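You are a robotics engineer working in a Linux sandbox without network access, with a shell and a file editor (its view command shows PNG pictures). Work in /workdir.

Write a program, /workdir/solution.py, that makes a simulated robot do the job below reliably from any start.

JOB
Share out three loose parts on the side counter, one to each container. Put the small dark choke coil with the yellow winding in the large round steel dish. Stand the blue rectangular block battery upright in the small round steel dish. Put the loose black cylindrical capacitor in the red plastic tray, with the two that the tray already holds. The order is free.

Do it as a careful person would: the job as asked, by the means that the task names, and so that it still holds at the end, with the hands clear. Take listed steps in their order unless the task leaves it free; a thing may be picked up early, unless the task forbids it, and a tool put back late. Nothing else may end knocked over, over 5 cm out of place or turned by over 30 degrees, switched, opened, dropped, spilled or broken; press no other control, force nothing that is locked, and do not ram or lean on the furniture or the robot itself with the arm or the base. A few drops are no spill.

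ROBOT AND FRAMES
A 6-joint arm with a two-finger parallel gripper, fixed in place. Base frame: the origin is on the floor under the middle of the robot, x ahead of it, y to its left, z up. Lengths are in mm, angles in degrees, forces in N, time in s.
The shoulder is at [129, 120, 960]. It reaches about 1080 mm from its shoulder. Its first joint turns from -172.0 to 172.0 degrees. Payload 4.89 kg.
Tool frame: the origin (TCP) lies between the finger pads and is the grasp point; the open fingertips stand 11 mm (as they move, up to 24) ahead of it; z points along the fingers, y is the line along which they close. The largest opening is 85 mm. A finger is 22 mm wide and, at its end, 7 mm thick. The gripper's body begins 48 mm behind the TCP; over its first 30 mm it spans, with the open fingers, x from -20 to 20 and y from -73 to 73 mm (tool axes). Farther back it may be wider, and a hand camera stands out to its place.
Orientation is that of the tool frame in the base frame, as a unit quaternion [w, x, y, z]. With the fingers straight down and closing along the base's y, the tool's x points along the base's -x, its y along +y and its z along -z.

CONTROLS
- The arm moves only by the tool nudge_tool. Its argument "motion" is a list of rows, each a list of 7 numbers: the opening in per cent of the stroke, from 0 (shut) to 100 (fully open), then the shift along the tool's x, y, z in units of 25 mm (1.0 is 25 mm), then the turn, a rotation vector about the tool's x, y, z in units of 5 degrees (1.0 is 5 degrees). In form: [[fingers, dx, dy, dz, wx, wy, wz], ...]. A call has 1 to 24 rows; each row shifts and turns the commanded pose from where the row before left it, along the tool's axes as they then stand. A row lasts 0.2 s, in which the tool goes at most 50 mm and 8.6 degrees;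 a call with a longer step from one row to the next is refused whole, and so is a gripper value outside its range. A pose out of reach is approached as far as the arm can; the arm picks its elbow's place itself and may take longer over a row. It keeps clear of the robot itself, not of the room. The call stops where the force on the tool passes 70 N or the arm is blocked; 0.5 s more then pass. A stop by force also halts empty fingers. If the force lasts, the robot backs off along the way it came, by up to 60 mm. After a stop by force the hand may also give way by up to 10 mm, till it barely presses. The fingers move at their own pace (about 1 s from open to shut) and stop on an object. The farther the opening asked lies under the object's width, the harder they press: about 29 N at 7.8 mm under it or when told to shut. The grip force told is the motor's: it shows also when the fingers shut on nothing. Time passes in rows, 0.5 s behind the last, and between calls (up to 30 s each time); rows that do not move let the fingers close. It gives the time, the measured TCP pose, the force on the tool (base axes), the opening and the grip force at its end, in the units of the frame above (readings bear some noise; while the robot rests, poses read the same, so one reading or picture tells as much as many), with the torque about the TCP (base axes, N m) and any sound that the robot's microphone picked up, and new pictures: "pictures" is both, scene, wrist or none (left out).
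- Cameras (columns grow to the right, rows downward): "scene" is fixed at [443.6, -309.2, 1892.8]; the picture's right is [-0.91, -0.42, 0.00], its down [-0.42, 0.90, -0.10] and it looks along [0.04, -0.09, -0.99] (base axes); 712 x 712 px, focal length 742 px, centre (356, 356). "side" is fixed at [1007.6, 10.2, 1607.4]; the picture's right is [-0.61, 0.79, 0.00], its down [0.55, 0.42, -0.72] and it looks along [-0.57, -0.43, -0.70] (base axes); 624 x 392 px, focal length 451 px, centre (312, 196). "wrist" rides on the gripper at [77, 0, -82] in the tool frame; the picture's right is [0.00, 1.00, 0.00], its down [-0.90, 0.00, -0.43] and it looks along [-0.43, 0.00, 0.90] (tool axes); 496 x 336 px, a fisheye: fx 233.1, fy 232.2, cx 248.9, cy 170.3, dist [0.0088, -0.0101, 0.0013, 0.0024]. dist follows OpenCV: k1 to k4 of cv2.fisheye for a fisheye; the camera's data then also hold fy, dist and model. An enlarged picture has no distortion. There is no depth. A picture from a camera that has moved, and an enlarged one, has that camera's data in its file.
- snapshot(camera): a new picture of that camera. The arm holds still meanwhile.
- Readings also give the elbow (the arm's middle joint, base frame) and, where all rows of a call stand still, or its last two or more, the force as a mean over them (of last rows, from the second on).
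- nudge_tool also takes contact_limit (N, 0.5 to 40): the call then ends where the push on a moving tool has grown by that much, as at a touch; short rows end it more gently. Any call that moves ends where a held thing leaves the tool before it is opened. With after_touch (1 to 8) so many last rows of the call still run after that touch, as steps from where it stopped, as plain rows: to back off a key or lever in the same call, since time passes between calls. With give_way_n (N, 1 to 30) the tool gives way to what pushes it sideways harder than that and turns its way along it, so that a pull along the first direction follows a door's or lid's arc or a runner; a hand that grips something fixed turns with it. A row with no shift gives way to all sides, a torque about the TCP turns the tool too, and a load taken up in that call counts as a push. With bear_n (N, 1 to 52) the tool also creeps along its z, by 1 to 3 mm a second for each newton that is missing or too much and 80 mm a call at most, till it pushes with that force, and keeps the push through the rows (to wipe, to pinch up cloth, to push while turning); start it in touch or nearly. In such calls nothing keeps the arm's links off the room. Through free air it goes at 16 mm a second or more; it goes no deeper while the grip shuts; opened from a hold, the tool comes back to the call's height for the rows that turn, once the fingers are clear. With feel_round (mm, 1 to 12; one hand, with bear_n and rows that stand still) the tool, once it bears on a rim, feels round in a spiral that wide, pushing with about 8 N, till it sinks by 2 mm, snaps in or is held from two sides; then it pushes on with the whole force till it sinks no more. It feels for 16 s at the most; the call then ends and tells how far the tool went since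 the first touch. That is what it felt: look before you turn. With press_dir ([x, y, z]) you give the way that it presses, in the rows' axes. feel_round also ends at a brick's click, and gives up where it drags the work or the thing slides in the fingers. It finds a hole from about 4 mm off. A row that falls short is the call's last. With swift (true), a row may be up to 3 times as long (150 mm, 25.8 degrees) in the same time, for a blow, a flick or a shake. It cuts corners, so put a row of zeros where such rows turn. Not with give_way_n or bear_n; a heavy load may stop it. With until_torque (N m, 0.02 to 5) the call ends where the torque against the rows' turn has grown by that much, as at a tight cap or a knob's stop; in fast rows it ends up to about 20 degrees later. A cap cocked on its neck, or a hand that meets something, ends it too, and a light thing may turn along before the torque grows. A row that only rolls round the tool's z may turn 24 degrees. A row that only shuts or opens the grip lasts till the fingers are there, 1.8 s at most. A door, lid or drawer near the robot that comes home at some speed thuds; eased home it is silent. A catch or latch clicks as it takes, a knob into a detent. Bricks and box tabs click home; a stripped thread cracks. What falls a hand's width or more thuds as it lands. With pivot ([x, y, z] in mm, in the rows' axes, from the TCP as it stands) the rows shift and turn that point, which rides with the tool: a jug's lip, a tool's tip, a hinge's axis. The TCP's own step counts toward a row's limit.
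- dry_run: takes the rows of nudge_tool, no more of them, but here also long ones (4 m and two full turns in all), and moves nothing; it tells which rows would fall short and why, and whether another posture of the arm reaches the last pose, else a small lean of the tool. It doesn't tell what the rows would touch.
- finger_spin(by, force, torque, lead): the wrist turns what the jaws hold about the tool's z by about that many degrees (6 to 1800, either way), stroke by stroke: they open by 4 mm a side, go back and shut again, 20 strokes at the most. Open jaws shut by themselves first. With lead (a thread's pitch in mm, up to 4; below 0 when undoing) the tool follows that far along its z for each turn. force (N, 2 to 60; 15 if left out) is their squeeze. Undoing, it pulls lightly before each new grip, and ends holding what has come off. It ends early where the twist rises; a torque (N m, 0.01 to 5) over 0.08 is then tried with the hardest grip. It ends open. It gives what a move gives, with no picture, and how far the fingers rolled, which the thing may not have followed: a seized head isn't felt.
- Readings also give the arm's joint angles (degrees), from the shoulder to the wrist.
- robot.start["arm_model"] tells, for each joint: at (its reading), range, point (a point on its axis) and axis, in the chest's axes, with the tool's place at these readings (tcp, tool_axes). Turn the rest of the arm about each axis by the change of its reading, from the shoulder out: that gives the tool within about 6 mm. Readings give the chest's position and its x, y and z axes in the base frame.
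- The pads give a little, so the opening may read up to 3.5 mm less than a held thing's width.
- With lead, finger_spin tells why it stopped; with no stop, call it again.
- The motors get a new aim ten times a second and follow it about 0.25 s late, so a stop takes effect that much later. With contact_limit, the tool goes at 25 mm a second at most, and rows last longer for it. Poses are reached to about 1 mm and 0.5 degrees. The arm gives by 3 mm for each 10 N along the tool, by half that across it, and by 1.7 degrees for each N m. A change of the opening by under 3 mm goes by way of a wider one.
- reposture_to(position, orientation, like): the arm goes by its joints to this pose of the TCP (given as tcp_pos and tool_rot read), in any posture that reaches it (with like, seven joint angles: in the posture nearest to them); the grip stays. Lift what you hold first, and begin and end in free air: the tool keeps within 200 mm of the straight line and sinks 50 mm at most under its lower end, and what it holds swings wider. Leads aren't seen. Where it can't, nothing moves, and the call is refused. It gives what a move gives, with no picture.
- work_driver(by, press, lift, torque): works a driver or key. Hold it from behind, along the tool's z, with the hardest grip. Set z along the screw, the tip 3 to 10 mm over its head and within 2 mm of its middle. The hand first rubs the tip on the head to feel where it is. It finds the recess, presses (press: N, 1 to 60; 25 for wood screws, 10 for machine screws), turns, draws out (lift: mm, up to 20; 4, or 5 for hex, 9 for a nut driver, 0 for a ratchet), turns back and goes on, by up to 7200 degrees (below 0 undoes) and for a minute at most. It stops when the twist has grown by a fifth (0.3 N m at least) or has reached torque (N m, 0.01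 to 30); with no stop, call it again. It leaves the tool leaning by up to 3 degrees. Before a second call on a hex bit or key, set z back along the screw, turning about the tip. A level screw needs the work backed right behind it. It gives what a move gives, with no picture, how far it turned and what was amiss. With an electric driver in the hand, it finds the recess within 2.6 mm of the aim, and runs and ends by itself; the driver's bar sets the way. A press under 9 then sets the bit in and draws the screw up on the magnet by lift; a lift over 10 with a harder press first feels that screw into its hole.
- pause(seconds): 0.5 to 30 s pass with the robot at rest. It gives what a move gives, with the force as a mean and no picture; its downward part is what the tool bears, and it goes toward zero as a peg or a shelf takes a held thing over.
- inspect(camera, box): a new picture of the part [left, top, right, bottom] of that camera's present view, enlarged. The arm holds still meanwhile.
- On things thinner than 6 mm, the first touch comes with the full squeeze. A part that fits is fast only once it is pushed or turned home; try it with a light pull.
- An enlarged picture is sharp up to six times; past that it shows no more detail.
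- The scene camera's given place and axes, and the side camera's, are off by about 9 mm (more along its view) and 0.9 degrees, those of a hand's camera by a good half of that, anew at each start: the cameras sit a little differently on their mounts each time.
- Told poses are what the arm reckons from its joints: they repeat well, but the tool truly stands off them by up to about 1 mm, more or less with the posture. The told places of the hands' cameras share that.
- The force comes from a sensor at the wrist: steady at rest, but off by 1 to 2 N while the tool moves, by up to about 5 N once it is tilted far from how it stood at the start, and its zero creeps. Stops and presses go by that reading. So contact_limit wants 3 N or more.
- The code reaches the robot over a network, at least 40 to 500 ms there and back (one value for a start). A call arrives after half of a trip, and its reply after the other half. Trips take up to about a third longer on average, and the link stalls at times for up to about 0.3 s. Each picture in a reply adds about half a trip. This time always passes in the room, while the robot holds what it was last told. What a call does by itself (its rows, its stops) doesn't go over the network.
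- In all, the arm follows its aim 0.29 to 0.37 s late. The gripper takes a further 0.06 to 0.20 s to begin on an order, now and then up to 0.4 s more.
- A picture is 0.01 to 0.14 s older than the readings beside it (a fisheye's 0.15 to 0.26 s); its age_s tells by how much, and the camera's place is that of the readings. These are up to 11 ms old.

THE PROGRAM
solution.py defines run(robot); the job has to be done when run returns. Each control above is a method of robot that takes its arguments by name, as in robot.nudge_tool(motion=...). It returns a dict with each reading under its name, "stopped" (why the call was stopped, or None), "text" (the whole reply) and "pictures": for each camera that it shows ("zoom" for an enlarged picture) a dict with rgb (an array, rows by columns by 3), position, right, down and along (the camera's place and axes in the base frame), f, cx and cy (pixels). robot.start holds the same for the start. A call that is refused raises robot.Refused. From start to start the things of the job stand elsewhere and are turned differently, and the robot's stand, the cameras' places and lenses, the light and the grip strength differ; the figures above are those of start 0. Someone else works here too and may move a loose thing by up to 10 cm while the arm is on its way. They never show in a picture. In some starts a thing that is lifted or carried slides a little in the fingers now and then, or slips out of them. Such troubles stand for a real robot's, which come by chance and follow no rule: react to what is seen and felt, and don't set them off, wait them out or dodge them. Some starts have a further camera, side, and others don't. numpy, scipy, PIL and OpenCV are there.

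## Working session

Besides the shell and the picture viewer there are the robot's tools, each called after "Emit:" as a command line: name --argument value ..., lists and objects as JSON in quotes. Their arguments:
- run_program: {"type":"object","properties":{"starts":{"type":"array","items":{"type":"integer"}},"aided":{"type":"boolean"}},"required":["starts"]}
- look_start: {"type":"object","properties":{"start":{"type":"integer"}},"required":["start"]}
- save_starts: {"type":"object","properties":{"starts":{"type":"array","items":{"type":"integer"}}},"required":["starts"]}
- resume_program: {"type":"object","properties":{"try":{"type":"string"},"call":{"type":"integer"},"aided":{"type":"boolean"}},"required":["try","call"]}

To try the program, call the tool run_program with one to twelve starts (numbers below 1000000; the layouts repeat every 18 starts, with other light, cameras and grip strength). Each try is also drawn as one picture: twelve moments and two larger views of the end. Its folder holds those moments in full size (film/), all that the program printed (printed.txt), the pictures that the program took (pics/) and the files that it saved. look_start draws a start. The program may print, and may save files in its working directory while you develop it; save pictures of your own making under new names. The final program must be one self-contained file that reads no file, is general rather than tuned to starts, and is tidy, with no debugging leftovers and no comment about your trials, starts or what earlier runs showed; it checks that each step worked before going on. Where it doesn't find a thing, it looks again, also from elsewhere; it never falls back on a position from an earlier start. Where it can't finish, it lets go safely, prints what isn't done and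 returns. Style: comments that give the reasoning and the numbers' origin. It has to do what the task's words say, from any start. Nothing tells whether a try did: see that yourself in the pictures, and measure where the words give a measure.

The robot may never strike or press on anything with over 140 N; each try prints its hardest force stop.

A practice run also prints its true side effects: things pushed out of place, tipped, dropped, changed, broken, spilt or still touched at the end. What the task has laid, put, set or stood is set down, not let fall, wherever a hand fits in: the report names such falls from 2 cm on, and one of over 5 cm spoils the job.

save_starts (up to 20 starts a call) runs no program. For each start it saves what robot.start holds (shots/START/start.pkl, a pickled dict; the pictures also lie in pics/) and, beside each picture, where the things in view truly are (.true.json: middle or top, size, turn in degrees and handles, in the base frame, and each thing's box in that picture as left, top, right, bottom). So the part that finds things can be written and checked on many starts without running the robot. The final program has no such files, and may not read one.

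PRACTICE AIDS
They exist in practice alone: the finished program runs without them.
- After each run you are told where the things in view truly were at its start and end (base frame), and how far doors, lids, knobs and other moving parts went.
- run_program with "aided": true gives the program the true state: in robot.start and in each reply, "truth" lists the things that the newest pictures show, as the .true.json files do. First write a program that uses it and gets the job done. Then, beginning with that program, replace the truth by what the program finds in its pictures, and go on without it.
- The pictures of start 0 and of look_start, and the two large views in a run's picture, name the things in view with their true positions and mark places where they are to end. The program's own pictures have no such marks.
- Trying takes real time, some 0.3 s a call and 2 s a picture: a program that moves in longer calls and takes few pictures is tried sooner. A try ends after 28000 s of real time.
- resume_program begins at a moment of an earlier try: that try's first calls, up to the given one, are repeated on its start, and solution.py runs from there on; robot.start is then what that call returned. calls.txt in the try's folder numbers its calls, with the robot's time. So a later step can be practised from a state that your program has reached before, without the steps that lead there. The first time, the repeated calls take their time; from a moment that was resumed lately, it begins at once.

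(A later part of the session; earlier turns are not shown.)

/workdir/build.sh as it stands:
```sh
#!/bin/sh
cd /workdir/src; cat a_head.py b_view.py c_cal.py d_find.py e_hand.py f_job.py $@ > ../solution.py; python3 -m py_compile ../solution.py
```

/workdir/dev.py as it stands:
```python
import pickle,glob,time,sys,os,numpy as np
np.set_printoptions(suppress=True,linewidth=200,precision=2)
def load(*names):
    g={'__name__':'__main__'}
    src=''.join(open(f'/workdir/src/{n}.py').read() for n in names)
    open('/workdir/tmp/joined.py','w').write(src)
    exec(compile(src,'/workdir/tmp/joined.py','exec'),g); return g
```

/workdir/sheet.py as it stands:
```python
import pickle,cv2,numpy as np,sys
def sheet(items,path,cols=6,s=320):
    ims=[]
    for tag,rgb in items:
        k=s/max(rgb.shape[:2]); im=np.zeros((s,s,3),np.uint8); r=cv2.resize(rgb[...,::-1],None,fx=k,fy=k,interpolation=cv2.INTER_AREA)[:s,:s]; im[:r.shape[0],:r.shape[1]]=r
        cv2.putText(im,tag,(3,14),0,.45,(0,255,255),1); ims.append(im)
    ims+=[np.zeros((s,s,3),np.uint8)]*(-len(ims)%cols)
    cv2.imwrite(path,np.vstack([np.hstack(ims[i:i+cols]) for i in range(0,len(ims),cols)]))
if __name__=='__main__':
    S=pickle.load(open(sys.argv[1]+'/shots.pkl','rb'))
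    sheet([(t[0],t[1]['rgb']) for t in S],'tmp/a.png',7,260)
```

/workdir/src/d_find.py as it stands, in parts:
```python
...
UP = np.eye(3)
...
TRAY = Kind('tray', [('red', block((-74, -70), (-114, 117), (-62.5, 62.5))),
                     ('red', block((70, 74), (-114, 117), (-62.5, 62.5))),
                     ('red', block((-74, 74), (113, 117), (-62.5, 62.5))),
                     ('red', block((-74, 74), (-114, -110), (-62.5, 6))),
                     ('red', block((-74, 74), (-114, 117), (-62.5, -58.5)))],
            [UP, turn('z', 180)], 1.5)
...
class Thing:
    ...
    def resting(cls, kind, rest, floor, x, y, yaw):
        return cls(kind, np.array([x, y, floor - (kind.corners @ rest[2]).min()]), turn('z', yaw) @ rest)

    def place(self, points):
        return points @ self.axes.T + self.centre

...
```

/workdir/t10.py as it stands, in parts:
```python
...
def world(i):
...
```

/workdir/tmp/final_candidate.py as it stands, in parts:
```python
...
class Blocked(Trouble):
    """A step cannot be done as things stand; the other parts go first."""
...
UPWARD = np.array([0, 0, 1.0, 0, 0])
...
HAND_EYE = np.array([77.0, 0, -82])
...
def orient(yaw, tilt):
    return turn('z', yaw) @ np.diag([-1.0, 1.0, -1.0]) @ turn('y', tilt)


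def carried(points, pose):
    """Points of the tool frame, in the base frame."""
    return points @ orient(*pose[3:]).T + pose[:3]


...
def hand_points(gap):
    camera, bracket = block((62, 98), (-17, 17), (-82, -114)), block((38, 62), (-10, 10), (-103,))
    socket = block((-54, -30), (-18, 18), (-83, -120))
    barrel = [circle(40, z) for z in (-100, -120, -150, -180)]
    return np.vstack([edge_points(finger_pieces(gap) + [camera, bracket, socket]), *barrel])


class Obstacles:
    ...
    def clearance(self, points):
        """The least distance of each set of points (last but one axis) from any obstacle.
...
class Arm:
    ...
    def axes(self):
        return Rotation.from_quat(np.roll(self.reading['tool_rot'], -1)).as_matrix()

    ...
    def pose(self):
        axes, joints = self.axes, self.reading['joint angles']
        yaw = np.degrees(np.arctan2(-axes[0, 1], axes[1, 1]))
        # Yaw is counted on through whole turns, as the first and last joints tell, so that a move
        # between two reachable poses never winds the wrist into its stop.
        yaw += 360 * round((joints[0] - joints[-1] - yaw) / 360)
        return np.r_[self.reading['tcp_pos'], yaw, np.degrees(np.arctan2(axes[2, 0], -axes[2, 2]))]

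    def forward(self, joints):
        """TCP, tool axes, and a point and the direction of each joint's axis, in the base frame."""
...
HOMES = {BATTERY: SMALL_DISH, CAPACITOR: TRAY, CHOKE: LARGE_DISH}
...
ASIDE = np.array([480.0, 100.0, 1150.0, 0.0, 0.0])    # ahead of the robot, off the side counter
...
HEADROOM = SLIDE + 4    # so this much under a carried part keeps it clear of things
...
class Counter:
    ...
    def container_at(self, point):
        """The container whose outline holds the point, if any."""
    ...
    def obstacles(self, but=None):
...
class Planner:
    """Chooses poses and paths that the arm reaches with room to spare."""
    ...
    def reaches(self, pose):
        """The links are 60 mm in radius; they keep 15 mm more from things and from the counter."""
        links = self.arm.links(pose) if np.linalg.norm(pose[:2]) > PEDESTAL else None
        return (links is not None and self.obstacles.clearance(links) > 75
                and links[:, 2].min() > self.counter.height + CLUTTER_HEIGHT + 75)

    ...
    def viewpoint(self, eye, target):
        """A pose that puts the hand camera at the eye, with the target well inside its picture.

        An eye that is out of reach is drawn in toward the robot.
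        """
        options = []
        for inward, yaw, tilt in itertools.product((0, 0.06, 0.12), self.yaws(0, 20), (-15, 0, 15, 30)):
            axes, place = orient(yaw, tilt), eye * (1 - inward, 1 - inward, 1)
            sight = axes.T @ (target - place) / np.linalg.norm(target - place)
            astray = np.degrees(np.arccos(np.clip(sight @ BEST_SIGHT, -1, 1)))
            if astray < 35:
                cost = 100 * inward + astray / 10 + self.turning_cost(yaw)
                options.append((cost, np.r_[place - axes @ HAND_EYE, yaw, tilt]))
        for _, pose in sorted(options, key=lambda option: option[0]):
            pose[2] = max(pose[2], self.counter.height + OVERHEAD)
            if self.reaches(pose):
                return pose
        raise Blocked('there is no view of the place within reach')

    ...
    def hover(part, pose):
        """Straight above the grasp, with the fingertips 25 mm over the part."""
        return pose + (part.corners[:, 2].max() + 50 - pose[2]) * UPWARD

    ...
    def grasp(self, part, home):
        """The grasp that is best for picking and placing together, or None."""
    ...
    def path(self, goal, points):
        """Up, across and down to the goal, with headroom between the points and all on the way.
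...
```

Emit:
run_program --starts '[300,301,302,303,304,305,306,307,308]'

```text
start 300: the program ran to its end; ended at 283 s after 153 calls; force stops 0; side effects: none; picture: runs/016_start300/film.png
truly, at the start (base frame, mm): old choke middle [774.0, -450.0, 806.0], turned -147.0 degrees; sorting dish middle [462.0, -562.0, 811.0], turned 40.0 degrees; block battery middle [695.0, -459.0, 814.0], turned 162.0 degrees; screw dish top [556.0, -344.0, 794.0], turned -137.0 degrees; new capacitor middle [384.0, -394.0, 805.0], turned -149.0 degrees; scrap tray middle [332.0, -276.0, 852.0], turned 132.0 degrees
truly, at the end (base frame, mm): old choke middle [464.0, -563.0, 820.0], turned -105.0 degrees; sorting dish middle [462.0, -562.0, 811.0], turned 40.0 degrees; block battery middle [556.0, -344.0, 818.0], turned 165.0 degrees; screw dish top [556.0, -344.0, 794.0], turned -137.0 degrees; new capacitor middle [326.0, -249.0, 809.0], turned -123.0 degrees; scrap tray middle [332.0, -276.0, 852.0], turned 132.0 degrees
truly, parts that move: glue gun trigger turns from 0 (shut) to 12 (open) degrees: -0 at the start, -0 to -0 on the way, -0 at the end; lead drawer slides from 0 (shut) to 290 (open) mm: 250 at the start, 250 to 250 on the way, 250 at the end
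choke: the fingers did not close on it as planned
choke: it slipped out of the fingers
choke: it slipped out of the fingers
choke: it slipped out of the fingers
Done: each part was seen in its container.

start 301: the program ran to its end; ended at 217 s after 107 calls; force stops 0; side effects: none; picture: runs/016_start301/film.png
truly, at the start (base frame, mm): old choke middle [575.0, -414.0, 806.0], turned -53.0 degrees; sorting dish middle [688.0, -487.0, 811.0], turned 135.0 degrees; block battery middle [562.0, -170.0, 814.0], turned 84.0 degrees; screw dish top [456.0, -500.0, 794.0], turned -71.0 degrees; new capacitor middle [369.0, -256.0, 805.0], turned 76.0 degrees; scrap tray middle [272.0, -317.0, 852.0], turned -139.0 degrees; old choke middle [658.0, -360.0, 804.0], turned -135.0 degrees; burst capacitor middle [307.0, -327.0, 803.0], turned 131.0 degrees; screw dish middle [456.0, -500.0, 800.0], turned -71.0 degrees
truly, at the end (base frame, mm): old choke middle [690.0, -487.0, 820.0], turned -60.0 degrees; sorting dish middle [688.0, -487.0, 811.0], turned 135.0 degrees; block battery middle [457.0, -500.0, 818.0], turned 90.0 degrees; screw dish top [456.0, -500.0, 794.0], turned -71.0 degrees; new capacitor middle [235.0, -348.0, 809.0], turned 55.0 degrees; scrap tray middle [272.0, -317.0, 852.0], turned -139.0 degrees
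truly, parts that move: glue gun trigger turns from 0 (shut) to 12 (open) degrees: -0 at the start, -0 to -0 on the way, -0 at the end; lead drawer slides from 0 (shut) to 290 (open) mm: 250 at the start, 250 to 250 on the way, 250 at the end
Done: each part was seen in its container.

start 302: the program ran to its end; ended at 210 s after 100 calls; force stops 0; side effects: none; picture: runs/016_start302/film.png
truly, at the start (base frame, mm): old choke middle [632.0, -450.0, 806.0], turned -52.0 degrees; sorting dish middle [745.0, -639.0, 811.0], turned -130.0 degrees; block battery middle [665.0, -276.0, 814.0], turned 2.0 degrees; screw dish top [501.0, -573.0, 794.0], turned 162.0 degrees; new capacitor middle [564.0, -426.0, 805.0], turned -117.0 degrees; scrap tray middle [337.0, -427.0, 852.0], turned 95.0 degrees
truly, at the end (base frame, mm): old choke middle [746.0, -640.0, 820.0], turned -45.0 degrees; sorting dish middle [745.0, -639.0, 811.0], turned -130.0 degrees; block battery middle [501.0, -575.0, 818.0], turned 0.0 degrees; screw dish top [501.0, -573.0, 794.0], turned 162.0 degrees; new capacitor middle [347.0, -403.0, 809.0], turned 158.0 degrees; scrap tray middle [337.0, -427.0, 852.0], turned 95.0 degrees
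truly, parts that move: middle counter drawer slides from 0 (shut) to 290 (open) mm: 0 at the start, 0 to 0 on the way, 0 at the end; glue gun trigger turns from 0 (shut) to 12 (open) degrees: -0 at the start, -0 to -0 on the way, -0 at the end; lead drawer slides from 0 (shut) to 290 (open) mm: 250 at the start, 250 to 250 on the way, 250 at the end
Done: each part was seen in its container.

start 303: the program ran to its end; ended at 233 s after 110 calls; force stops 0; side effects: none; picture: runs/016_start303/film.png
truly, at the start (base frame, mm): old choke middle [863.0, -422.0, 806.0], turned -41.0 degrees; sorting dish middle [759.0, -614.0, 811.0], turned -37.0 degrees; block battery middle [637.0, -186.0, 814.0], turned -135.0 degrees; screw dish top [566.0, -481.0, 794.0], turned -165.0 degrees; new capacitor middle [774.0, -389.0, 805.0], turned 163.0 degrees; scrap tray middle [407.0, -310.0, 852.0], turned 110.0 degrees; burst capacitor middle [385.0, -339.0, 803.0], turned 20.0 degrees
truly, at the end (base frame, mm): old choke middle [761.0, -616.0, 820.0], turned -75.0 degrees; sorting dish middle [759.0, -614.0, 811.0], turned -37.0 degrees; block battery middle [566.0, -483.0, 818.0], turned -135.0 degrees; screw dish top [566.0, -481.0, 794.0], turned -165.0 degrees; new capacitor middle [409.0, -284.0, 809.0], turned 40.0 degrees; scrap tray middle [407.0, -310.0, 852.0], turned 110.0 degrees
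truly, parts that move: lead drawer slides from 0 (shut) to 290 (open) mm: 250 at the start, 250 to 250 on the way, 250 at the end
capacitor: it is no longer where it was
Done: each part was seen in its container.

start 304: the program ran to its end; ended at 200 s after 98 calls; force stops 0; side effects: none; picture: runs/016_start304/film.png
truly, at the start (base frame, mm): old choke middle [747.0, -424.0, 806.0], turned 70.0 degrees; sorting dish middle [665.0, -580.0, 811.0], turned -135.0 degrees; block battery middle [585.0, -332.0, 814.0], turned -15.0 degrees; screw dish top [594.0, -440.0, 794.0], turned -133.0 degrees; new capacitor middle [531.0, -255.0, 805.0], turned 96.0 degrees; scrap tray middle [352.0, -412.0, 852.0], turned -29.0 degrees; burst capacitor middle [349.0, -376.0, 803.0], turned -119.0 degrees; burst capacitor middle [387.0, -385.0, 803.0], turned -119.0 degrees
truly, at the end (base frame, mm): old choke middle [665.0, -582.0, 820.0], turned 75.0 degrees; sorting dish middle [665.0, -580.0, 811.0], turned -135.0 degrees; block battery middle [593.0, -440.0, 818.0], turned -15.0 degrees; screw dish top [594.0, -440.0, 794.0], turned -133.0 degrees; new capacitor middle [319.0, -423.0, 809.0], turned 81.0 degrees; scrap tray middle [352.0, -412.0, 852.0], turned -29.0 degrees
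truly, parts that move: lead drawer slides from 0 (shut) to 290 (open) mm: 250 at the start, 250 to 250 on the way, 250 at the end; glue gun trigger turns from 0 (shut) to 12 (open) degrees: -0 at the start, -0 to -0 on the way, -0 at the end
Done: each part was seen in its container.

start 305: the program ran to its end; ended at 242 s after 111 calls; force stops 0; side effects: none; picture: runs/016_start305/film.png
truly, at the start (base frame, mm): old choke middle [663.0, -383.0, 806.0], turned 118.0 degrees; sorting dish middle [562.0, -536.0, 811.0], turned 49.0 degrees; block battery middle [808.0, -551.0, 814.0], turned 23.0 degrees; screw dish top [590.0, -322.0, 794.0], turned 145.0 degrees; new capacitor middle [728.0, -283.0, 805.0], turned -135.0 degrees; scrap tray middle [417.0, -361.0, 852.0], turned -135.0 degrees
truly, at the end (base frame, mm): old choke middle [560.0, -536.0, 820.0], turned 120.0 degrees; sorting dish middle [562.0, -536.0, 811.0], turned 49.0 degrees; block battery middle [589.0, -320.0, 818.0], turned -60.0 degrees; screw dish top [591.0, -322.0, 794.0], turned 145.0 degrees; new capacitor middle [415.0, -324.0, 809.0], turned -169.0 degrees; scrap tray middle [417.0, -361.0, 852.0], turned -135.0 degrees
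truly, parts that move: top counter drawer slides from 0 (shut) to 290 (open) mm: 0 at the start, 0 to 0 on the way, 0 at the end; glue gun trigger turns from 0 (shut) to 12 (open) degrees: -0 at the start, -0 to -0 on the way, -0 at the end; lead drawer slides from 0 (shut) to 290 (open) mm: 250 at the start, 250 to 250 on the way, 250 at the end; middle counter drawer slides from 0 (shut) to 290 (open) mm: 0 at the start, 0 to 0 on the way, 0 at the end
capacitor: it is no longer where it was
Done: each part was seen in its container.

start 306: the program ran to its end; ended at 211 s after 101 calls; force stops 0; side effects: none; picture: runs/016_start306/film.png
truly, at the start (base frame, mm): old choke middle [823.0, -414.0, 806.0], turned 145.0 degrees; sorting dish middle [696.0, -607.0, 811.0], turned -91.0 degrees; block battery middle [690.0, -367.0, 814.0], turned -158.0 degrees; screw dish top [486.0, -528.0, 794.0], turned 3.0 degrees; new capacitor middle [610.0, -342.0, 805.0], turned 41.0 degrees; scrap tray middle [334.0, -392.0, 852.0], turned -64.0 degrees; old choke middle [658.0, -431.0, 804.0], turned -135.0 degrees; burst capacitor middle [352.0, -361.0, 803.0], turned -154.0 degrees; burst capacitor middle [378.0, -390.0, 803.0], turned -154.0 degrees
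truly, at the end (base frame, mm): old choke middle [696.0, -606.0, 820.0], turned 150.0 degrees; sorting dish middle [696.0, -607.0, 811.0], turned -91.0 degrees; block battery middle [484.0, -528.0, 818.0], turned -165.0 degrees; screw dish top [486.0, -528.0, 794.0], turned 3.0 degrees; new capacitor middle [300.0, -381.0, 809.0], turned -38.0 degrees; scrap tray middle [334.0, -392.0, 852.0], turned -64.0 degrees
truly, parts that move: lead drawer slides from 0 (shut) to 290 (open) mm: 250 at the start, 250 to 250 on the way, 250 at the end; glue gun trigger turns from 0 (shut) to 12 (open) degrees: -0 at the start, -0 to -0 on the way, -0 at the end
Done: each part was seen in its container.

start 307: the program ran to its end; ended at 269 s after 134 calls; force stops 0; side effects: none; picture: runs/016_start307/film.png
truly, at the start (base frame, mm): old choke middle [620.0, -309.0, 806.0], turned -50.0 degrees; sorting dish middle [745.0, -585.0, 811.0], turned 96.0 degrees; block battery middle [653.0, -270.0, 814.0], turned 155.0 degrees; screw dish top [488.0, -513.0, 794.0], turned 62.0 degrees; new capacitor middle [646.0, -347.0, 805.0], turned 41.0 degrees; scrap tray middle [326.0, -354.0, 852.0], turned -60.0 degrees; burst capacitor middle [370.0, -350.0, 803.0], turned -150.0 degrees; burst capacitor middle [342.0, -322.0, 803.0], turned -150.0 degrees; screw dish middle [488.0, -513.0, 800.0], turned 62.0 degrees
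truly, at the end (base frame, mm): old choke middle [744.0, -586.0, 820.0], turned -45.0 degrees; sorting dish middle [745.0, -585.0, 811.0], turned 96.0 degrees; block battery middle [486.0, -512.0, 818.0], turned 150.0 degrees; screw dish top [488.0, -513.0, 794.0], turned 62.0 degrees; new capacitor middle [304.0, -367.0, 804.0], turned 50.0 degrees; scrap tray middle [326.0, -354.0, 852.0], turned -60.0 degrees
truly, parts that move: glue gun trigger turns from 0 (shut) to 12 (open) degrees: -0 at the start, -0 to -0 on the way, -0 at the end; lead drawer slides from 0 (shut) to 290 (open) mm: 250 at the start, 250 to 250 on the way, 250 at the end
capacitor: it slipped out of the fingers
capacitor: it slipped out of the fingers
capacitor: it is hemmed in
choke: it slipped out of the fingers
choke: it is no longer where it was
Done: each part was seen in its container.

start 308: the program ran to its end; ended at 229 s after 114 calls; force stops 0; side effects: none; picture: runs/016_start308/film.png
truly, at the start (base frame, mm): old choke middle [859.0, -310.0, 806.0], turned 69.0 degrees; sorting dish middle [792.0, -503.0, 811.0], turned -49.0 degrees; block battery middle [656.0, -466.0, 814.0], turned 62.0 degrees; screw dish top [583.0, -580.0, 794.0], turned -174.0 degrees; new capacitor middle [635.0, -89.0, 805.0], turned 33.0 degrees; scrap tray middle [483.0, -169.0, 852.0], turned -159.0 degrees; burst capacitor middle [512.0, -190.0, 803.0], turned 111.0 degrees
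truly, at the end (base frame, mm): old choke middle [791.0, -504.0, 820.0], turned 75.0 degrees; sorting dish middle [792.0, -503.0, 811.0], turned -49.0 degrees; block battery middle [580.0, -581.0, 818.0], turned 60.0 degrees; screw dish top [583.0, -580.0, 794.0], turned -174.0 degrees; new capacitor middle [455.0, -163.0, 809.0], turned 38.0 degrees; scrap tray middle [483.0, -169.0, 852.0], turned -159.0 degrees
truly, parts that move: glue gun trigger turns from 0 (shut) to 12 (open) degrees: -0 at the start, -0 to -0 on the way, -0 at the end; middle counter drawer slides from 0 (shut) to 290 (open) mm: 0 at the start, 0 to 0 on the way, 0 at the end; lead drawer slides from 0 (shut) to 290 (open) mm: 250 at the start, 250 to 250 on the way, 250 at the end
capacitor: the fingers did not close on it as planned
choke: there is no free way there
Done: each part was seen in its container.
```

```bash
cd /workdir && cat > t19.py <<'E'
from sheet import sheet
import cv2,sys,glob
r=sys.argv[1]; F=sorted(glob.glob(f'runs/{r}/pics/*_zoom.png'))[int(sys.argv[2]):int(sys.argv[3])]
sheet([(f.split('/')[-1][:3],cv2.imread(f)[...,::-1].copy()) for f in F],sys.argv[4],7,250)
E
python3 t19.py 016_start300 21 50 tmp/a.png; python3 t19.py 016_start308 15 45 tmp/b.png
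```

```text
(no output)
```

View /workdir/tmp/a.png

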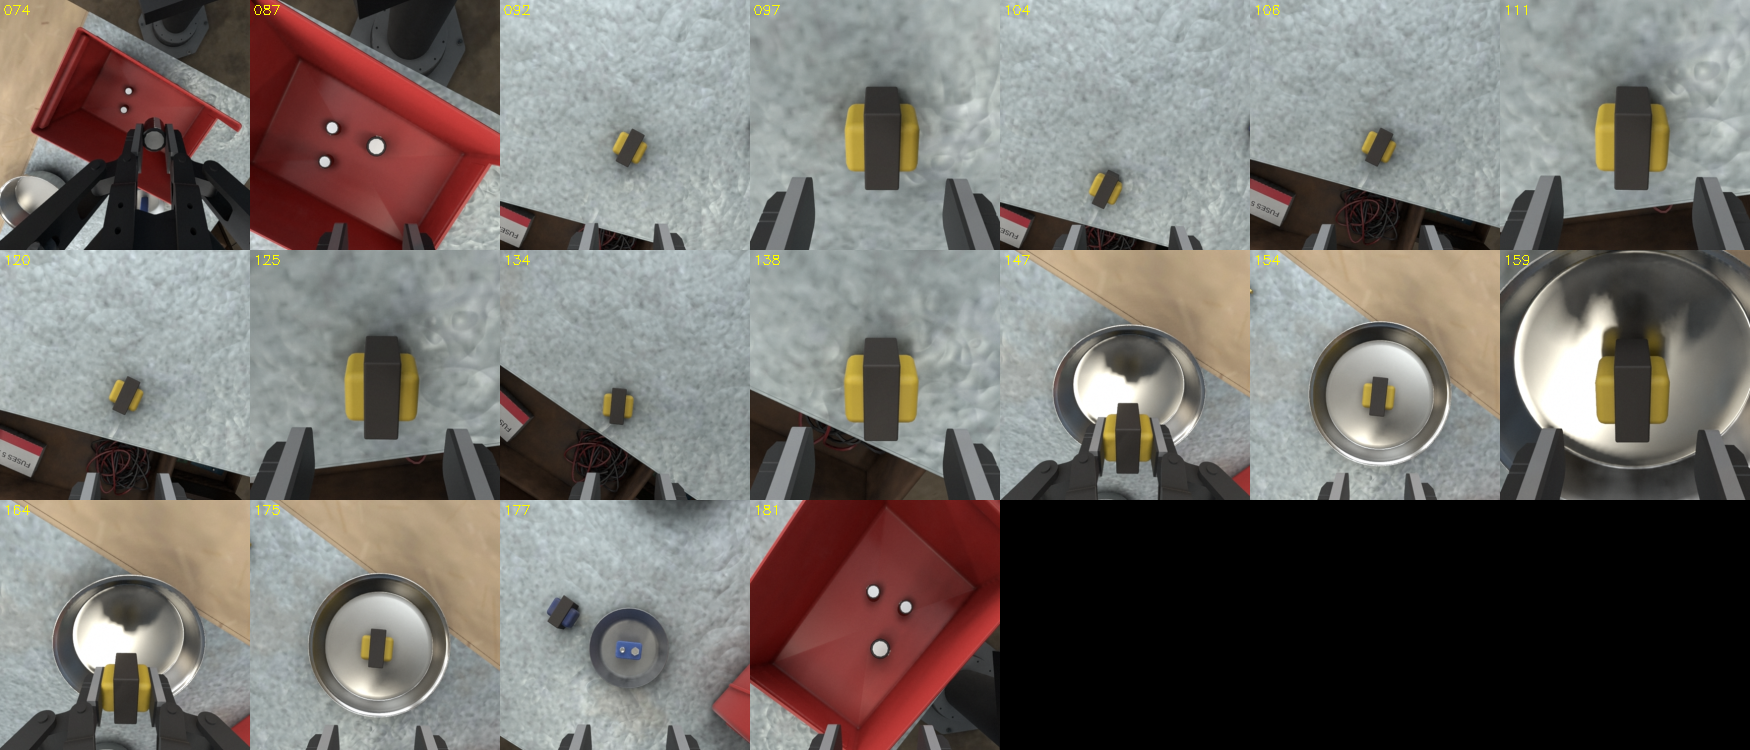

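View /workdir/tmp/b.png

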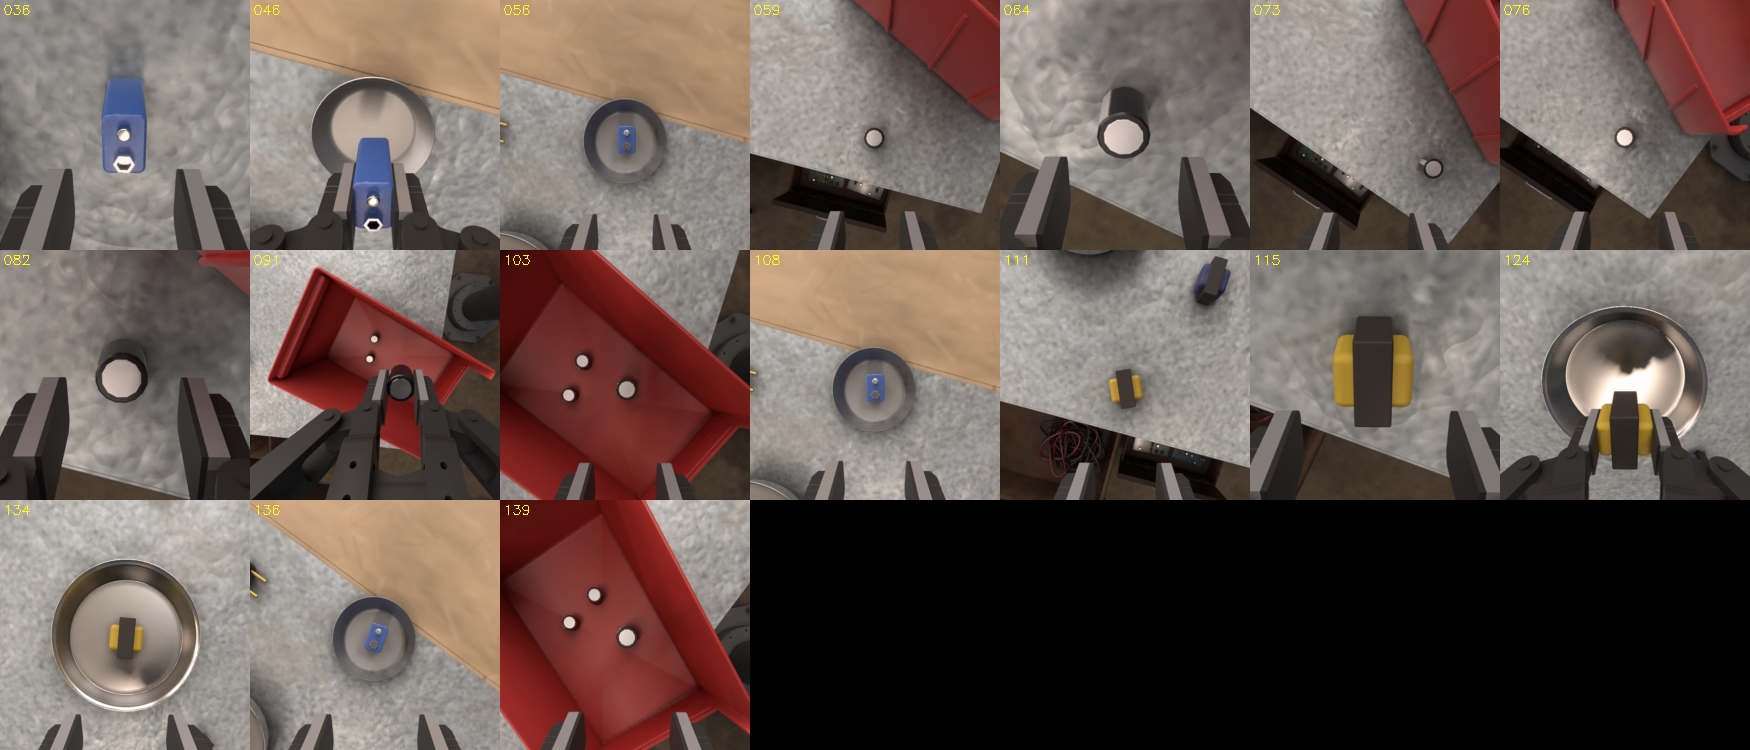

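```bash
cd /workdir && cat t10.py | head -50
```

```text
from dev import *
import json,types
globals().update(load('a_head','b_view','c_cal','d_find','e_hand','f_job'))
def world(i):
    start=pickle.load(open(f'shots/{i}/start.pkl','rb')); arm=Arm(types.SimpleNamespace(start=start))
    T=[]
    for f in glob.glob(f'shots/{i}/pics/*.true.json'):
        t=json.load(open(f)); T+=t if isinstance(t,list) else t['things']
    C=Counter(np.array([560,-360,790.]))
    for t in T:
        c=t.get('centre',t.get('top')); n=t['name']
        k={'scrap tray':TRAY,'new capacitor':CAPACITOR,'block battery':BATTERY,'old choke':CHOKE,'screw dish':SMALL_DISH,'sorting dish':LARGE_DISH}.get(n)
        if k is None or (k is CHOKE and t['size'][0]<38): continue
        C.things[k]=Thing(k,np.r_[c[:2],790.],UP) if isinstance(k,Dish) else Thing.resting(k,UP,790,*c[:2],t['yaw'])
    tr=C.things[TRAY]
    C.old_capacitors=[Thing.resting(OLD_CAPACITOR,UP,794,*tr.place(np.array([x,y,0.]))[:2],0) for x,y in((-22,30),(16,41))]
    return arm,C
if sys.argv[0]=='t10.py':
    rng=np.random.default_rng(int(sys.argv[1]))
    for i in range(int(sys.argv[1]),18,3):
        arm,C=world(i); out=[]
        for k in HOMES:
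            p0=C.things[k]
            for rep in range(4):
                while True:
                    a=rng.uniform(0,7); d=rng.uniform(50,100)*(rep>0)
                    p=Thing.resting(k,UP,790,*(p0.centre[:2]+d*np.array([np.cos(a),np.sin(a)])),rng.uniform(0,360)) if rep else p0
                    gap=C.obstacles(k).clearance(p.corners)
                    if rep==0 or (gap>8 and C.container_at(p.centre) is None): break
                P=Planner(arm,C,k); t0=time.time()
                try:
                    P.viewpoint(np.r_[p.centre[:2],1070],np.r_[p.centre[:2],790]); g=P.grasp(p); w,pl=P.place(g,HOMES[k])
                    if g.room<5 or w<3: out.append(f'{k.name[:3]}{rep} gap{gap:.0f} room{g.room:.0f} tilt{g.pose[4]:.0f} w{w:.0f};')
                except Trouble as e: out.append(f'{k.name[:3]}{rep} gap{gap:.0f} {p.centre[:2].round()} FAIL {e};')
        print(i,*out,flush=True)
```

```bash
cd /workdir && cat > t20.py <<'E'
from t10 import *
def put_arm(arm,pose):
    joints=np.array(arm.reading['joint angles'],float); joints[-1]-=pose[3]-arm.pose[3]; goal=orient(*pose[3:])
    for _ in range(40):
        tcp,axes,points,d=arm.forward(joints); miss=np.r_[pose[:3]-tcp,300*cv2.Rodrigues(goal@axes.T)[0].ravel()]
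        if np.linalg.norm(miss)<.2: break
        step=np.degrees(np.linalg.lstsq(np.c_[np.cross(d,tcp-points),300*d].T,miss,rcond=1e-4)[0]); joints=np.clip(joints+step*min(1,15/abs(step).max()),*arm.model['range'].T)
    arm.reading={**arm.reading,'joint angles':joints.tolist(),'tcp_pos':pose[:3].tolist(),'tool_rot':np.roll(Rotation.from_matrix(goal).as_quat(),1).tolist()}
rng=np.random.default_rng(1); n=bad=0
for i in range(int(sys.argv[1]),18,2):
    arm,C=world(i); put_arm(arm,ASIDE); base=dict(C.things)
    for rep in range(22):
        k=list(C.things)[rng.integers(6)]; c=base[k].centre[:2]+rng.uniform(-1,1,2)*(70 if k in HOMES else 20)
        P=Planner(arm,C); n+=1; g=None
        try:
            g=P.viewpoint(np.r_[c,1070],np.r_[c,790]); P.path(g,hand_points(40))
            put_arm(arm,g)
            if k in HOMES and rep%2:
                p=Thing.resting(k,UP,790,*c,rng.uniform(0,360))
                if C.obstacles(k).clearance(p.corners)>8 and C.container_at(p.centre) is None:
                    P=Planner(arm,C,k); gr=P.grasp(p,HOMES[k]); k='hover'
                    g=P.hover(p,gr.pose)+25*UPWARD; n+=2; P.path(g,hand_points(40)); put_arm(arm,gr.pose+30*UPWARD); k='carry'
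                    home=HOMES[p.kind]; _,pl=P.place(gr,home); rim=915 if home is TRAY else 790+home.height
                    g=pl+(rim+HEADROOM-carried(gr.load,pl)[:,2].min())*UPWARD; P.path(g,np.vstack([hand_points(21),gr.load])); put_arm(arm,pl+60*UPWARD)
        except (Trouble,AttributeError) as e:
            bad+=1; print(i,getattr(k,'name',k),arm.pose.round(),None if g is None else g.round(),e,g is not None and [P.reaches(g+h*UPWARD) for h in (0,10,40,80)],flush=True)
print(n,bad)
E
(timeout 560 python3 t20.py 0 > tmp/o0 2>&1 &  sleep 2; timeout 560 python3 t20.py 1 > tmp/o1 2>&1; wait); cat tmp/o0 tmp/o1
```

```text
306 0
306 0
```

```bash
cd /workdir && cat > t21.py <<'E'
exec(open('t20.py').read().split('rng=')[0])
n=bad=0
for i,c in ((2,(859,-310)),(2,(880,-330)),(15,(863,-422)),(3,(836,-409))):
  arm,C=world(i); put_arm(arm,ASIDE); r0=arm.reading; tr=C.things[TRAY].centre[:2]+(-28,6)
  for yaw in range(-200,161,20):
   for tilt in (0,15):
    arm.reading=r0; P=Planner(arm,C); s=np.r_[np.r_[tr,1070]-orient(yaw,tilt)@HAND_EYE,yaw,tilt]
    if not P.reaches(s): continue
    put_arm(arm,s); n+=1
    g=P.viewpoint(np.r_[c,1070],np.r_[c,790])
    try: P.path(g,hand_points(33))
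    except Trouble as e:
        bad+=1; print(i,s.round(),g.round(),[bool(P.reaches(g+h*UPWARD)) for h in (0,10,20,40,80)])
print(n,bad)
E
timeout 560 python3 t21.py
```

```text
2 [ 505. -181.  971.  -20.   15.] [ 886. -264.  971.   60.   15.] [True, False, False, False, False]
2 [ 508. -163.  971.    0.   15.] [ 886. -264.  971.   60.   15.] [True, False, False, False, False]
2 [ 505. -145.  971.   20.   15.] [ 886. -264.  971.   60.   15.] [True, False, False, False, False]
2 [ 496. -129.  971.   40.   15.] [ 886. -264.  971.   60.   15.] [True, False, False, False, False]
2 [ 482. -117.  971.   60.   15.] [ 886. -264.  971.   60.   15.] [True, False, False, False, False]
3 [ 276. -432.  971. -120.   15.] [ 809. -455.  971. -120.   15.] [True, False, False, False, False]
3 [ 294. -438.  971. -100.   15.] [ 809. -455.  971. -120.   15.] [True, False, False, False, False]
3 [ 312. -438.  971.  -80.   15.] [ 809. -455.  971. -120.   15.] [True, False, False, False, False]
3 [ 330. -432.  971.  -60.   15.] [ 809. -455.  971. -120.   15.] [True, False, False, False, False]
3 [ 344. -420.  971.  -40.   15.] [ 809. -455.  971. -120.   15.] [True, False, False, False, False]
3 [ 353. -404.  971.  -20.   15.] [ 809. -455.  971. -120.   15.] [True, False, False, False, False]
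130 11
```

```bash
cd /workdir && python3 - <<'E'
p='src/f_job.py'; s=open(p).read()
a="""            if self.reaches(pose):
                return pose
        raise Blocked('there is no view"""
b="""            # The way there may have to run somewhat higher, to cross the tray with headroom.
            if self.reaches(pose) and self.reaches(pose + HEADROOM * UPWARD):
                return pose
        raise Blocked('there is no view"""
assert s.count(a)==1; open(p,'w').write(s.replace(a,b))
E
python3 t21.py; (timeout 500 python3 t20.py 0 > tmp/o0 2>&1 &  sleep 2; timeout 500 python3 t20.py 1 > tmp/o1 2>&1; wait); cat tmp/o0 tmp/o1; ./build.sh; md5sum solution.py; cp solution.py tmp/final_candidate.py
```

```text
130 0
306 0
306 0
940660094048c1529045e4883059ff59  solution.py
```

Emit:
run_program --starts '[399,400,401,402,403,404,405,406,407]'

```text
start 399: the program ran to its end; ended at 275 s after 125 calls; force stops 0; side effects: none; picture: runs/017_start399/film.png
truly, at the start (base frame, mm): old choke middle [836.0, -409.0, 806.0], turned 149.0 degrees; sorting dish middle [725.0, -595.0, 811.0], turned -43.0 degrees; block battery middle [774.0, -294.0, 814.0], turned -122.0 degrees; screw dish top [608.0, -458.0, 794.0], turned -71.0 degrees; new capacitor middle [639.0, -174.0, 805.0], turned 116.0 degrees; scrap tray middle [331.0, -392.0, 852.0], turned -105.0 degrees
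truly, at the end (base frame, mm): old choke middle [726.0, -596.0, 820.0], turned 150.0 degrees; sorting dish middle [725.0, -595.0, 811.0], turned -43.0 degrees; block battery middle [610.0, -458.0, 818.0], turned -120.0 degrees; screw dish top [608.0, -458.0, 794.0], turned -71.0 degrees; new capacitor middle [315.0, -412.0, 809.0], turned 153.0 degrees; scrap tray middle [331.0, -392.0, 852.0], turned -105.0 degrees
truly, parts that move: top counter drawer slides from 0 (shut) to 290 (open) mm: 0 at the start, 0 to 0 on the way, 0 at the end; lead drawer slides from 0 (shut) to 290 (open) mm: 250 at the start, 250 to 250 on the way, 250 at the end; middle counter drawer slides from 0 (shut) to 290 (open) mm: 0 at the start, 0 to 0 on the way, 0 at the end; glue gun trigger turns from 0 (shut) to 12 (open) degrees: -0 at the start, -0 to -0 on the way, -0 at the end
capacitor: it slipped out of the fingers
choke: it is no longer where it was
Done: each part was seen in its container.

start 400: the program ran to its end; ended at 245 s after 130 calls; force stops 0; side effects: none; picture: runs/017_start400/film.png
truly, at the start (base frame, mm): old choke middle [579.0, -478.0, 806.0], turned 160.0 degrees; sorting dish middle [722.0, -539.0, 811.0], turned -117.0 degrees; block battery middle [477.0, -136.0, 814.0], turned 177.0 degrees; screw dish top [549.0, -281.0, 794.0], turned -154.0 degrees; new capacitor middle [727.0, -253.0, 805.0], turned 94.0 degrees; scrap tray middle [368.0, -349.0, 852.0], turned 36.0 degrees; screw dish middle [549.0, -281.0, 800.0], turned -154.0 degrees
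truly, at the end (base frame, mm): old choke middle [722.0, -538.0, 820.0], turned -90.0 degrees; sorting dish middle [722.0, -539.0, 811.0], turned -116.0 degrees; block battery middle [549.0, -278.0, 818.0], turned -180.0 degrees; screw dish top [550.0, -281.0, 794.0], turned -154.0 degrees; new capacitor middle [392.0, -441.0, 809.0], turned 147.0 degrees; scrap tray middle [368.0, -349.0, 852.0], turned 36.0 degrees
truly, parts that move: lead drawer slides from 0 (shut) to 290 (open) mm: 250 at the start, 250 to 250 on the way, 250 at the end; glue gun trigger turns from 0 (shut) to 12 (open) degrees: -0 at the start, -0 to -0 on the way, -0 at the end
capacitor: it slipped out of the fingers
capacitor: it is no longer where it was
capacitor: it is hemmed in
choke: it slipped out of the fingers
Done: each part was seen in its container.

start 401: the program ran to its end; ended at 252 s after 114 calls; force stops 0; side effects: none; picture: runs/017_start401/film.png
truly, at the start (base frame, mm): old choke middle [555.0, -285.0, 806.0], turned -12.0 degrees; sorting dish middle [648.0, -588.0, 811.0], turned -135.0 degrees; block battery middle [455.0, -295.0, 814.0], turned -127.0 degrees; screw dish top [543.0, -491.0, 794.0], turned 129.0 degrees; new capacitor middle [611.0, -260.0, 805.0], turned 71.0 degrees; scrap tray middle [279.0, -309.0, 852.0], turned -50.0 degrees; burst capacitor middle [322.0, -297.0, 803.0], turned -140.0 degrees; burst capacitor middle [289.0, -274.0, 803.0], turned -140.0 degrees
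truly, at the end (base frame, mm): old choke middle [649.0, -589.0, 820.0], turned -15.0 degrees; sorting dish middle [648.0, -588.0, 811.0], turned -135.0 degrees; block battery middle [544.0, -492.0, 818.0], turned -135.0 degrees; screw dish top [543.0, -491.0, 794.0], turned 129.0 degrees; new capacitor middle [245.0, -308.0, 809.0], turned -14.0 degrees; scrap tray middle [279.0, -309.0, 852.0], turned -50.0 degrees
truly, parts that move: glue gun trigger turns from 0 (shut) to 12 (open) degrees: -0 at the start, -0 to -0 on the way, -0 at the end; lead drawer slides from 0 (shut) to 290 (open) mm: 250 at the start, 250 to 250 on the way, 250 at the end
choke: it slipped out of the fingers
Done: each part was seen in its container.

start 402: the program ran to its end; ended at 202 s after 108 calls; force stops 0; side effects: none; picture: runs/017_start402/film.png
truly, at the start (base frame, mm): old choke middle [598.0, -380.0, 806.0], turned 54.0 degrees; sorting dish middle [596.0, -552.0, 811.0], turned 50.0 degrees; block battery middle [759.0, -271.0, 814.0], turned 92.0 degrees; screw dish top [498.0, -430.0, 794.0], turned -175.0 degrees; new capacitor middle [622.0, -245.0, 805.0], turned 172.0 degrees; scrap tray middle [455.0, -146.0, 852.0], turned -113.0 degrees; burst capacitor middle [485.0, -178.0, 803.0], turned 157.0 degrees; burst capacitor middle [491.0, -139.0, 803.0], turned 157.0 degrees
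truly, at the end (base frame, mm): old choke middle [597.0, -552.0, 820.0], turned 60.0 degrees; sorting dish middle [596.0, -552.0, 811.0], turned 50.0 degrees; block battery middle [497.0, -434.0, 818.0], turned 88.0 degrees; screw dish top [498.0, -430.0, 794.0], turned -175.0 degrees; new capacitor middle [440.0, -115.0, 809.0], turned -152.0 degrees; scrap tray middle [455.0, -146.0, 852.0], turned -113.0 degrees; burst capacitor middle [491.0, -139.0, 803.0], turned 157.0 degrees; burst capacitor middle [485.0, -178.0, 803.0], turned 157.0 degrees
truly, parts that move: top counter drawer slides from 0 (shut) to 290 (open) mm: 0 at the start, 0 to 0 on the way, 0 at the end; lead drawer slides from 0 (shut) to 290 (open) mm: 250 at the start, 250 to 250 on the way, 250 at the end; glue gun trigger turns from 0 (shut) to 12 (open) degrees: -0 at the start, -0 to -0 on the way, -0 at the end
choke: it is no longer where it was
Done: each part was seen in its container.

start 403: the program ran to its end; ended at 228 s after 98 calls; force stops 0; side effects: none; picture: runs/017_start403/film.png
truly, at the start (base frame, mm): old choke middle [812.0, -385.0, 806.0], turned -136.0 degrees; sorting dish middle [700.0, -544.0, 811.0], turned -135.0 degrees; block battery middle [757.0, -402.0, 814.0], turned -85.0 degrees; screw dish top [536.0, -484.0, 794.0], turned 14.0 degrees; new capacitor middle [629.0, -290.0, 805.0], turned 33.0 degrees; scrap tray middle [445.0, -216.0, 852.0], turned 8.0 degrees; burst capacitor middle [457.0, -173.0, 803.0], turned -82.0 degrees; burst capacitor middle [421.0, -189.0, 803.0], turned -82.0 degrees
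truly, at the end (base frame, mm): old choke middle [701.0, -545.0, 820.0], turned -135.0 degrees; sorting dish middle [700.0, -544.0, 811.0], turned -135.0 degrees; block battery middle [537.0, -483.0, 818.0], turned -90.0 degrees; screw dish top [536.0, -484.0, 794.0], turned 14.0 degrees; new capacitor middle [426.0, -244.0, 809.0], turned -30.0 degrees; scrap tray middle [445.0, -216.0, 852.0], turned 8.0 degrees; burst capacitor middle [457.0, -173.0, 803.0], turned -82.0 degrees
truly, parts that move: lead drawer slides from 0 (shut) to 290 (open) mm: 250 at the start, 250 to 250 on the way, 250 at the end; glue gun trigger turns from 0 (shut) to 12 (open) degrees: -0 at the start, -0 to -0 on the way, -0 at the end
Done: each part was seen in its container.

start 404: the program ran to its end; ended at 225 s after 114 calls; force stops 0; side effects: none; picture: runs/017_start404/film.png
truly, at the start (base frame, mm): old choke middle [745.0, -266.0, 806.0], turned 63.0 degrees; sorting dish middle [706.0, -564.0, 811.0], turned -57.0 degrees; block battery middle [637.0, -187.0, 814.0], turned -158.0 degrees; screw dish top [585.0, -440.0, 794.0], turned 0.0 degrees; new capacitor middle [594.0, -205.0, 805.0], turned -54.0 degrees; scrap tray middle [397.0, -315.0, 852.0], turned -116.0 degrees; burst capacitor middle [432.0, -310.0, 803.0], turned 154.0 degrees; burst capacitor middle [425.0, -348.0, 803.0], turned 154.0 degrees; old choke middle [658.0, -360.0, 804.0], turned -135.0 degrees
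truly, at the end (base frame, mm): old choke middle [705.0, -566.0, 820.0], turned 60.0 degrees; sorting dish middle [706.0, -564.0, 811.0], turned -57.0 degrees; block battery middle [583.0, -440.0, 818.0], turned -165.0 degrees; screw dish top [585.0, -440.0, 794.0], turned 0.0 degrees; new capacitor middle [373.0, -330.0, 809.0], turned -8.0 degrees; scrap tray middle [397.0, -315.0, 852.0], turned -116.0 degrees
truly, parts that move: top counter drawer slides from 0 (shut) to 290 (open) mm: 0 at the start, 0 to 0 on the way, 0 at the end; middle counter drawer slides from 0 (shut) to 290 (open) mm: 0 at the start, 0 to 0 on the way, 0 at the end; glue gun trigger turns from 0 (shut) to 12 (open) degrees: -0 at the start, -0 to -0 on the way, -0 at the end; lead drawer slides from 0 (shut) to 290 (open) mm: 250 at the start, 250 to 250 on the way, 250 at the end
capacitor: it slipped out of the fingers
Done: each part was seen in its container.

start 405: the program ran to its end; ended at 265 s after 124 calls; force stops 0; side effects: none; picture: runs/017_start405/film.png
truly, at the start (base frame, mm): old choke middle [763.0, -296.0, 806.0], turned -31.0 degrees; sorting dish middle [694.0, -482.0, 811.0], turned -52.0 degrees; block battery middle [596.0, -286.0, 814.0], turned 73.0 degrees; screw dish top [504.0, -462.0, 794.0], turned 51.0 degrees; new capacitor middle [656.0, -229.0, 805.0], turned -124.0 degrees; scrap tray middle [306.0, -320.0, 852.0], turned -83.0 degrees; burst capacitor middle [348.0, -333.0, 803.0], turned -173.0 degrees; burst capacitor middle [333.0, -297.0, 803.0], turned -173.0 degrees; screw dish middle [504.0, -462.0, 800.0], turned 51.0 degrees
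truly, at the end (base frame, mm): old choke middle [695.0, -483.0, 820.0], turned -30.0 degrees; sorting dish middle [694.0, -482.0, 811.0], turned -52.0 degrees; block battery middle [502.0, -462.0, 818.0], turned 75.0 degrees; screw dish top [504.0, -462.0, 794.0], turned 51.0 degrees; new capacitor middle [295.0, -345.0, 809.0], turned -149.0 degrees; scrap tray middle [306.0, -320.0, 852.0], turned -83.0 degrees
truly, parts that move: lead drawer slides from 0 (shut) to 290 (open) mm: 250 at the start, 250 to 250 on the way, 250 at the end; glue gun trigger turns from 0 (shut) to 12 (open) degrees: -0 at the start, -0 to -0 on the way, -0 at the end
battery: it slipped out of the fingers
capacitor: it slipped out of the fingers
Done: each part was seen in its container.

start 406: the program ran to its end; ended at 258 s after 111 calls; force stops 0; side effects: none; picture: runs/017_start406/film.png
truly, at the start (base frame, mm): old choke middle [712.0, -497.0, 806.0], turned -97.0 degrees; sorting dish middle [629.0, -615.0, 811.0], turned -135.0 degrees; block battery middle [697.0, -405.0, 814.0], turned 44.0 degrees; screw dish top [500.0, -508.0, 794.0], turned 17.0 degrees; new capacitor middle [612.0, -233.0, 805.0], turned 5.0 degrees; scrap tray middle [303.0, -365.0, 852.0], turned 19.0 degrees; burst capacitor middle [307.0, -321.0, 803.0], turned -71.0 degrees
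truly, at the end (base frame, mm): old choke middle [631.0, -614.0, 820.0], turned -89.0 degrees; sorting dish middle [629.0, -615.0, 811.0], turned -135.0 degrees; block battery middle [499.0, -507.0, 818.0], turned 45.0 degrees; screw dish top [500.0, -508.0, 794.0], turned 17.0 degrees; new capacitor middle [287.0, -395.0, 809.0], turned -18.0 degrees; scrap tray middle [303.0, -365.0, 852.0], turned 19.0 degrees
truly, parts that move: lead drawer slides from 0 (shut) to 290 (open) mm: 250 at the start, 250 to 250 on the way, 250 at the end; glue gun trigger turns from 0 (shut) to 12 (open) degrees: -0 at the start, -0 to -0 on the way, -0 at the end
choke: it slipped out of the fingers
Done: each part was seen in its container.

start 407: the program ran to its end; ended at 270 s after 136 calls; force stops 0; side effects: none; picture: runs/017_start407/film.png
truly, at the start (base frame, mm): old choke middle [772.0, -226.0, 806.0], turned 21.0 degrees; sorting dish middle [794.0, -460.0, 811.0], turned -118.0 degrees; block battery middle [540.0, -50.0, 814.0], turned 8.0 degrees; screw dish top [591.0, -555.0, 794.0], turned -36.0 degrees; new capacitor middle [581.0, -200.0, 805.0], turned -11.0 degrees; scrap tray middle [363.0, -240.0, 852.0], turned 180.0 degrees; burst capacitor middle [383.0, -271.0, 803.0], turned 90.0 degrees; old choke middle [693.0, -325.0, 804.0], turned -135.0 degrees; burst capacitor middle [345.0, -280.0, 803.0], turned 90.0 degrees
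truly, at the end (base frame, mm): old choke middle [793.0, -462.0, 820.0], turned 15.0 degrees; sorting dish middle [794.0, -460.0, 811.0], turned -118.0 degrees; block battery middle [589.0, -557.0, 818.0], turned 15.0 degrees; screw dish top [591.0, -555.0, 794.0], turned -36.0 degrees; new capacitor middle [339.0, -244.0, 804.0], turned 0.0 degrees; scrap tray middle [363.0, -240.0, 852.0], turned 180.0 degrees
truly, parts that move: glue gun trigger turns from 0 (shut) to 12 (open) degrees: -0 at the start, -0 to -0 on the way, -0 at the end; lead drawer slides from 0 (shut) to 290 (open) mm: 250 at the start, 250 to 250 on the way, 250 at the end
capacitor: it slipped out of the fingers
capacitor: it slipped out of the fingers
capacitor: it is hemmed in
choke: it slipped out of the fingers
choke: it is no longer where it was
Done: each part was seen in its container.
```

```bash
cd /workdir && python3 t19.py 017_start400 17 45 tmp/a.png
```

```text
(no output)
```

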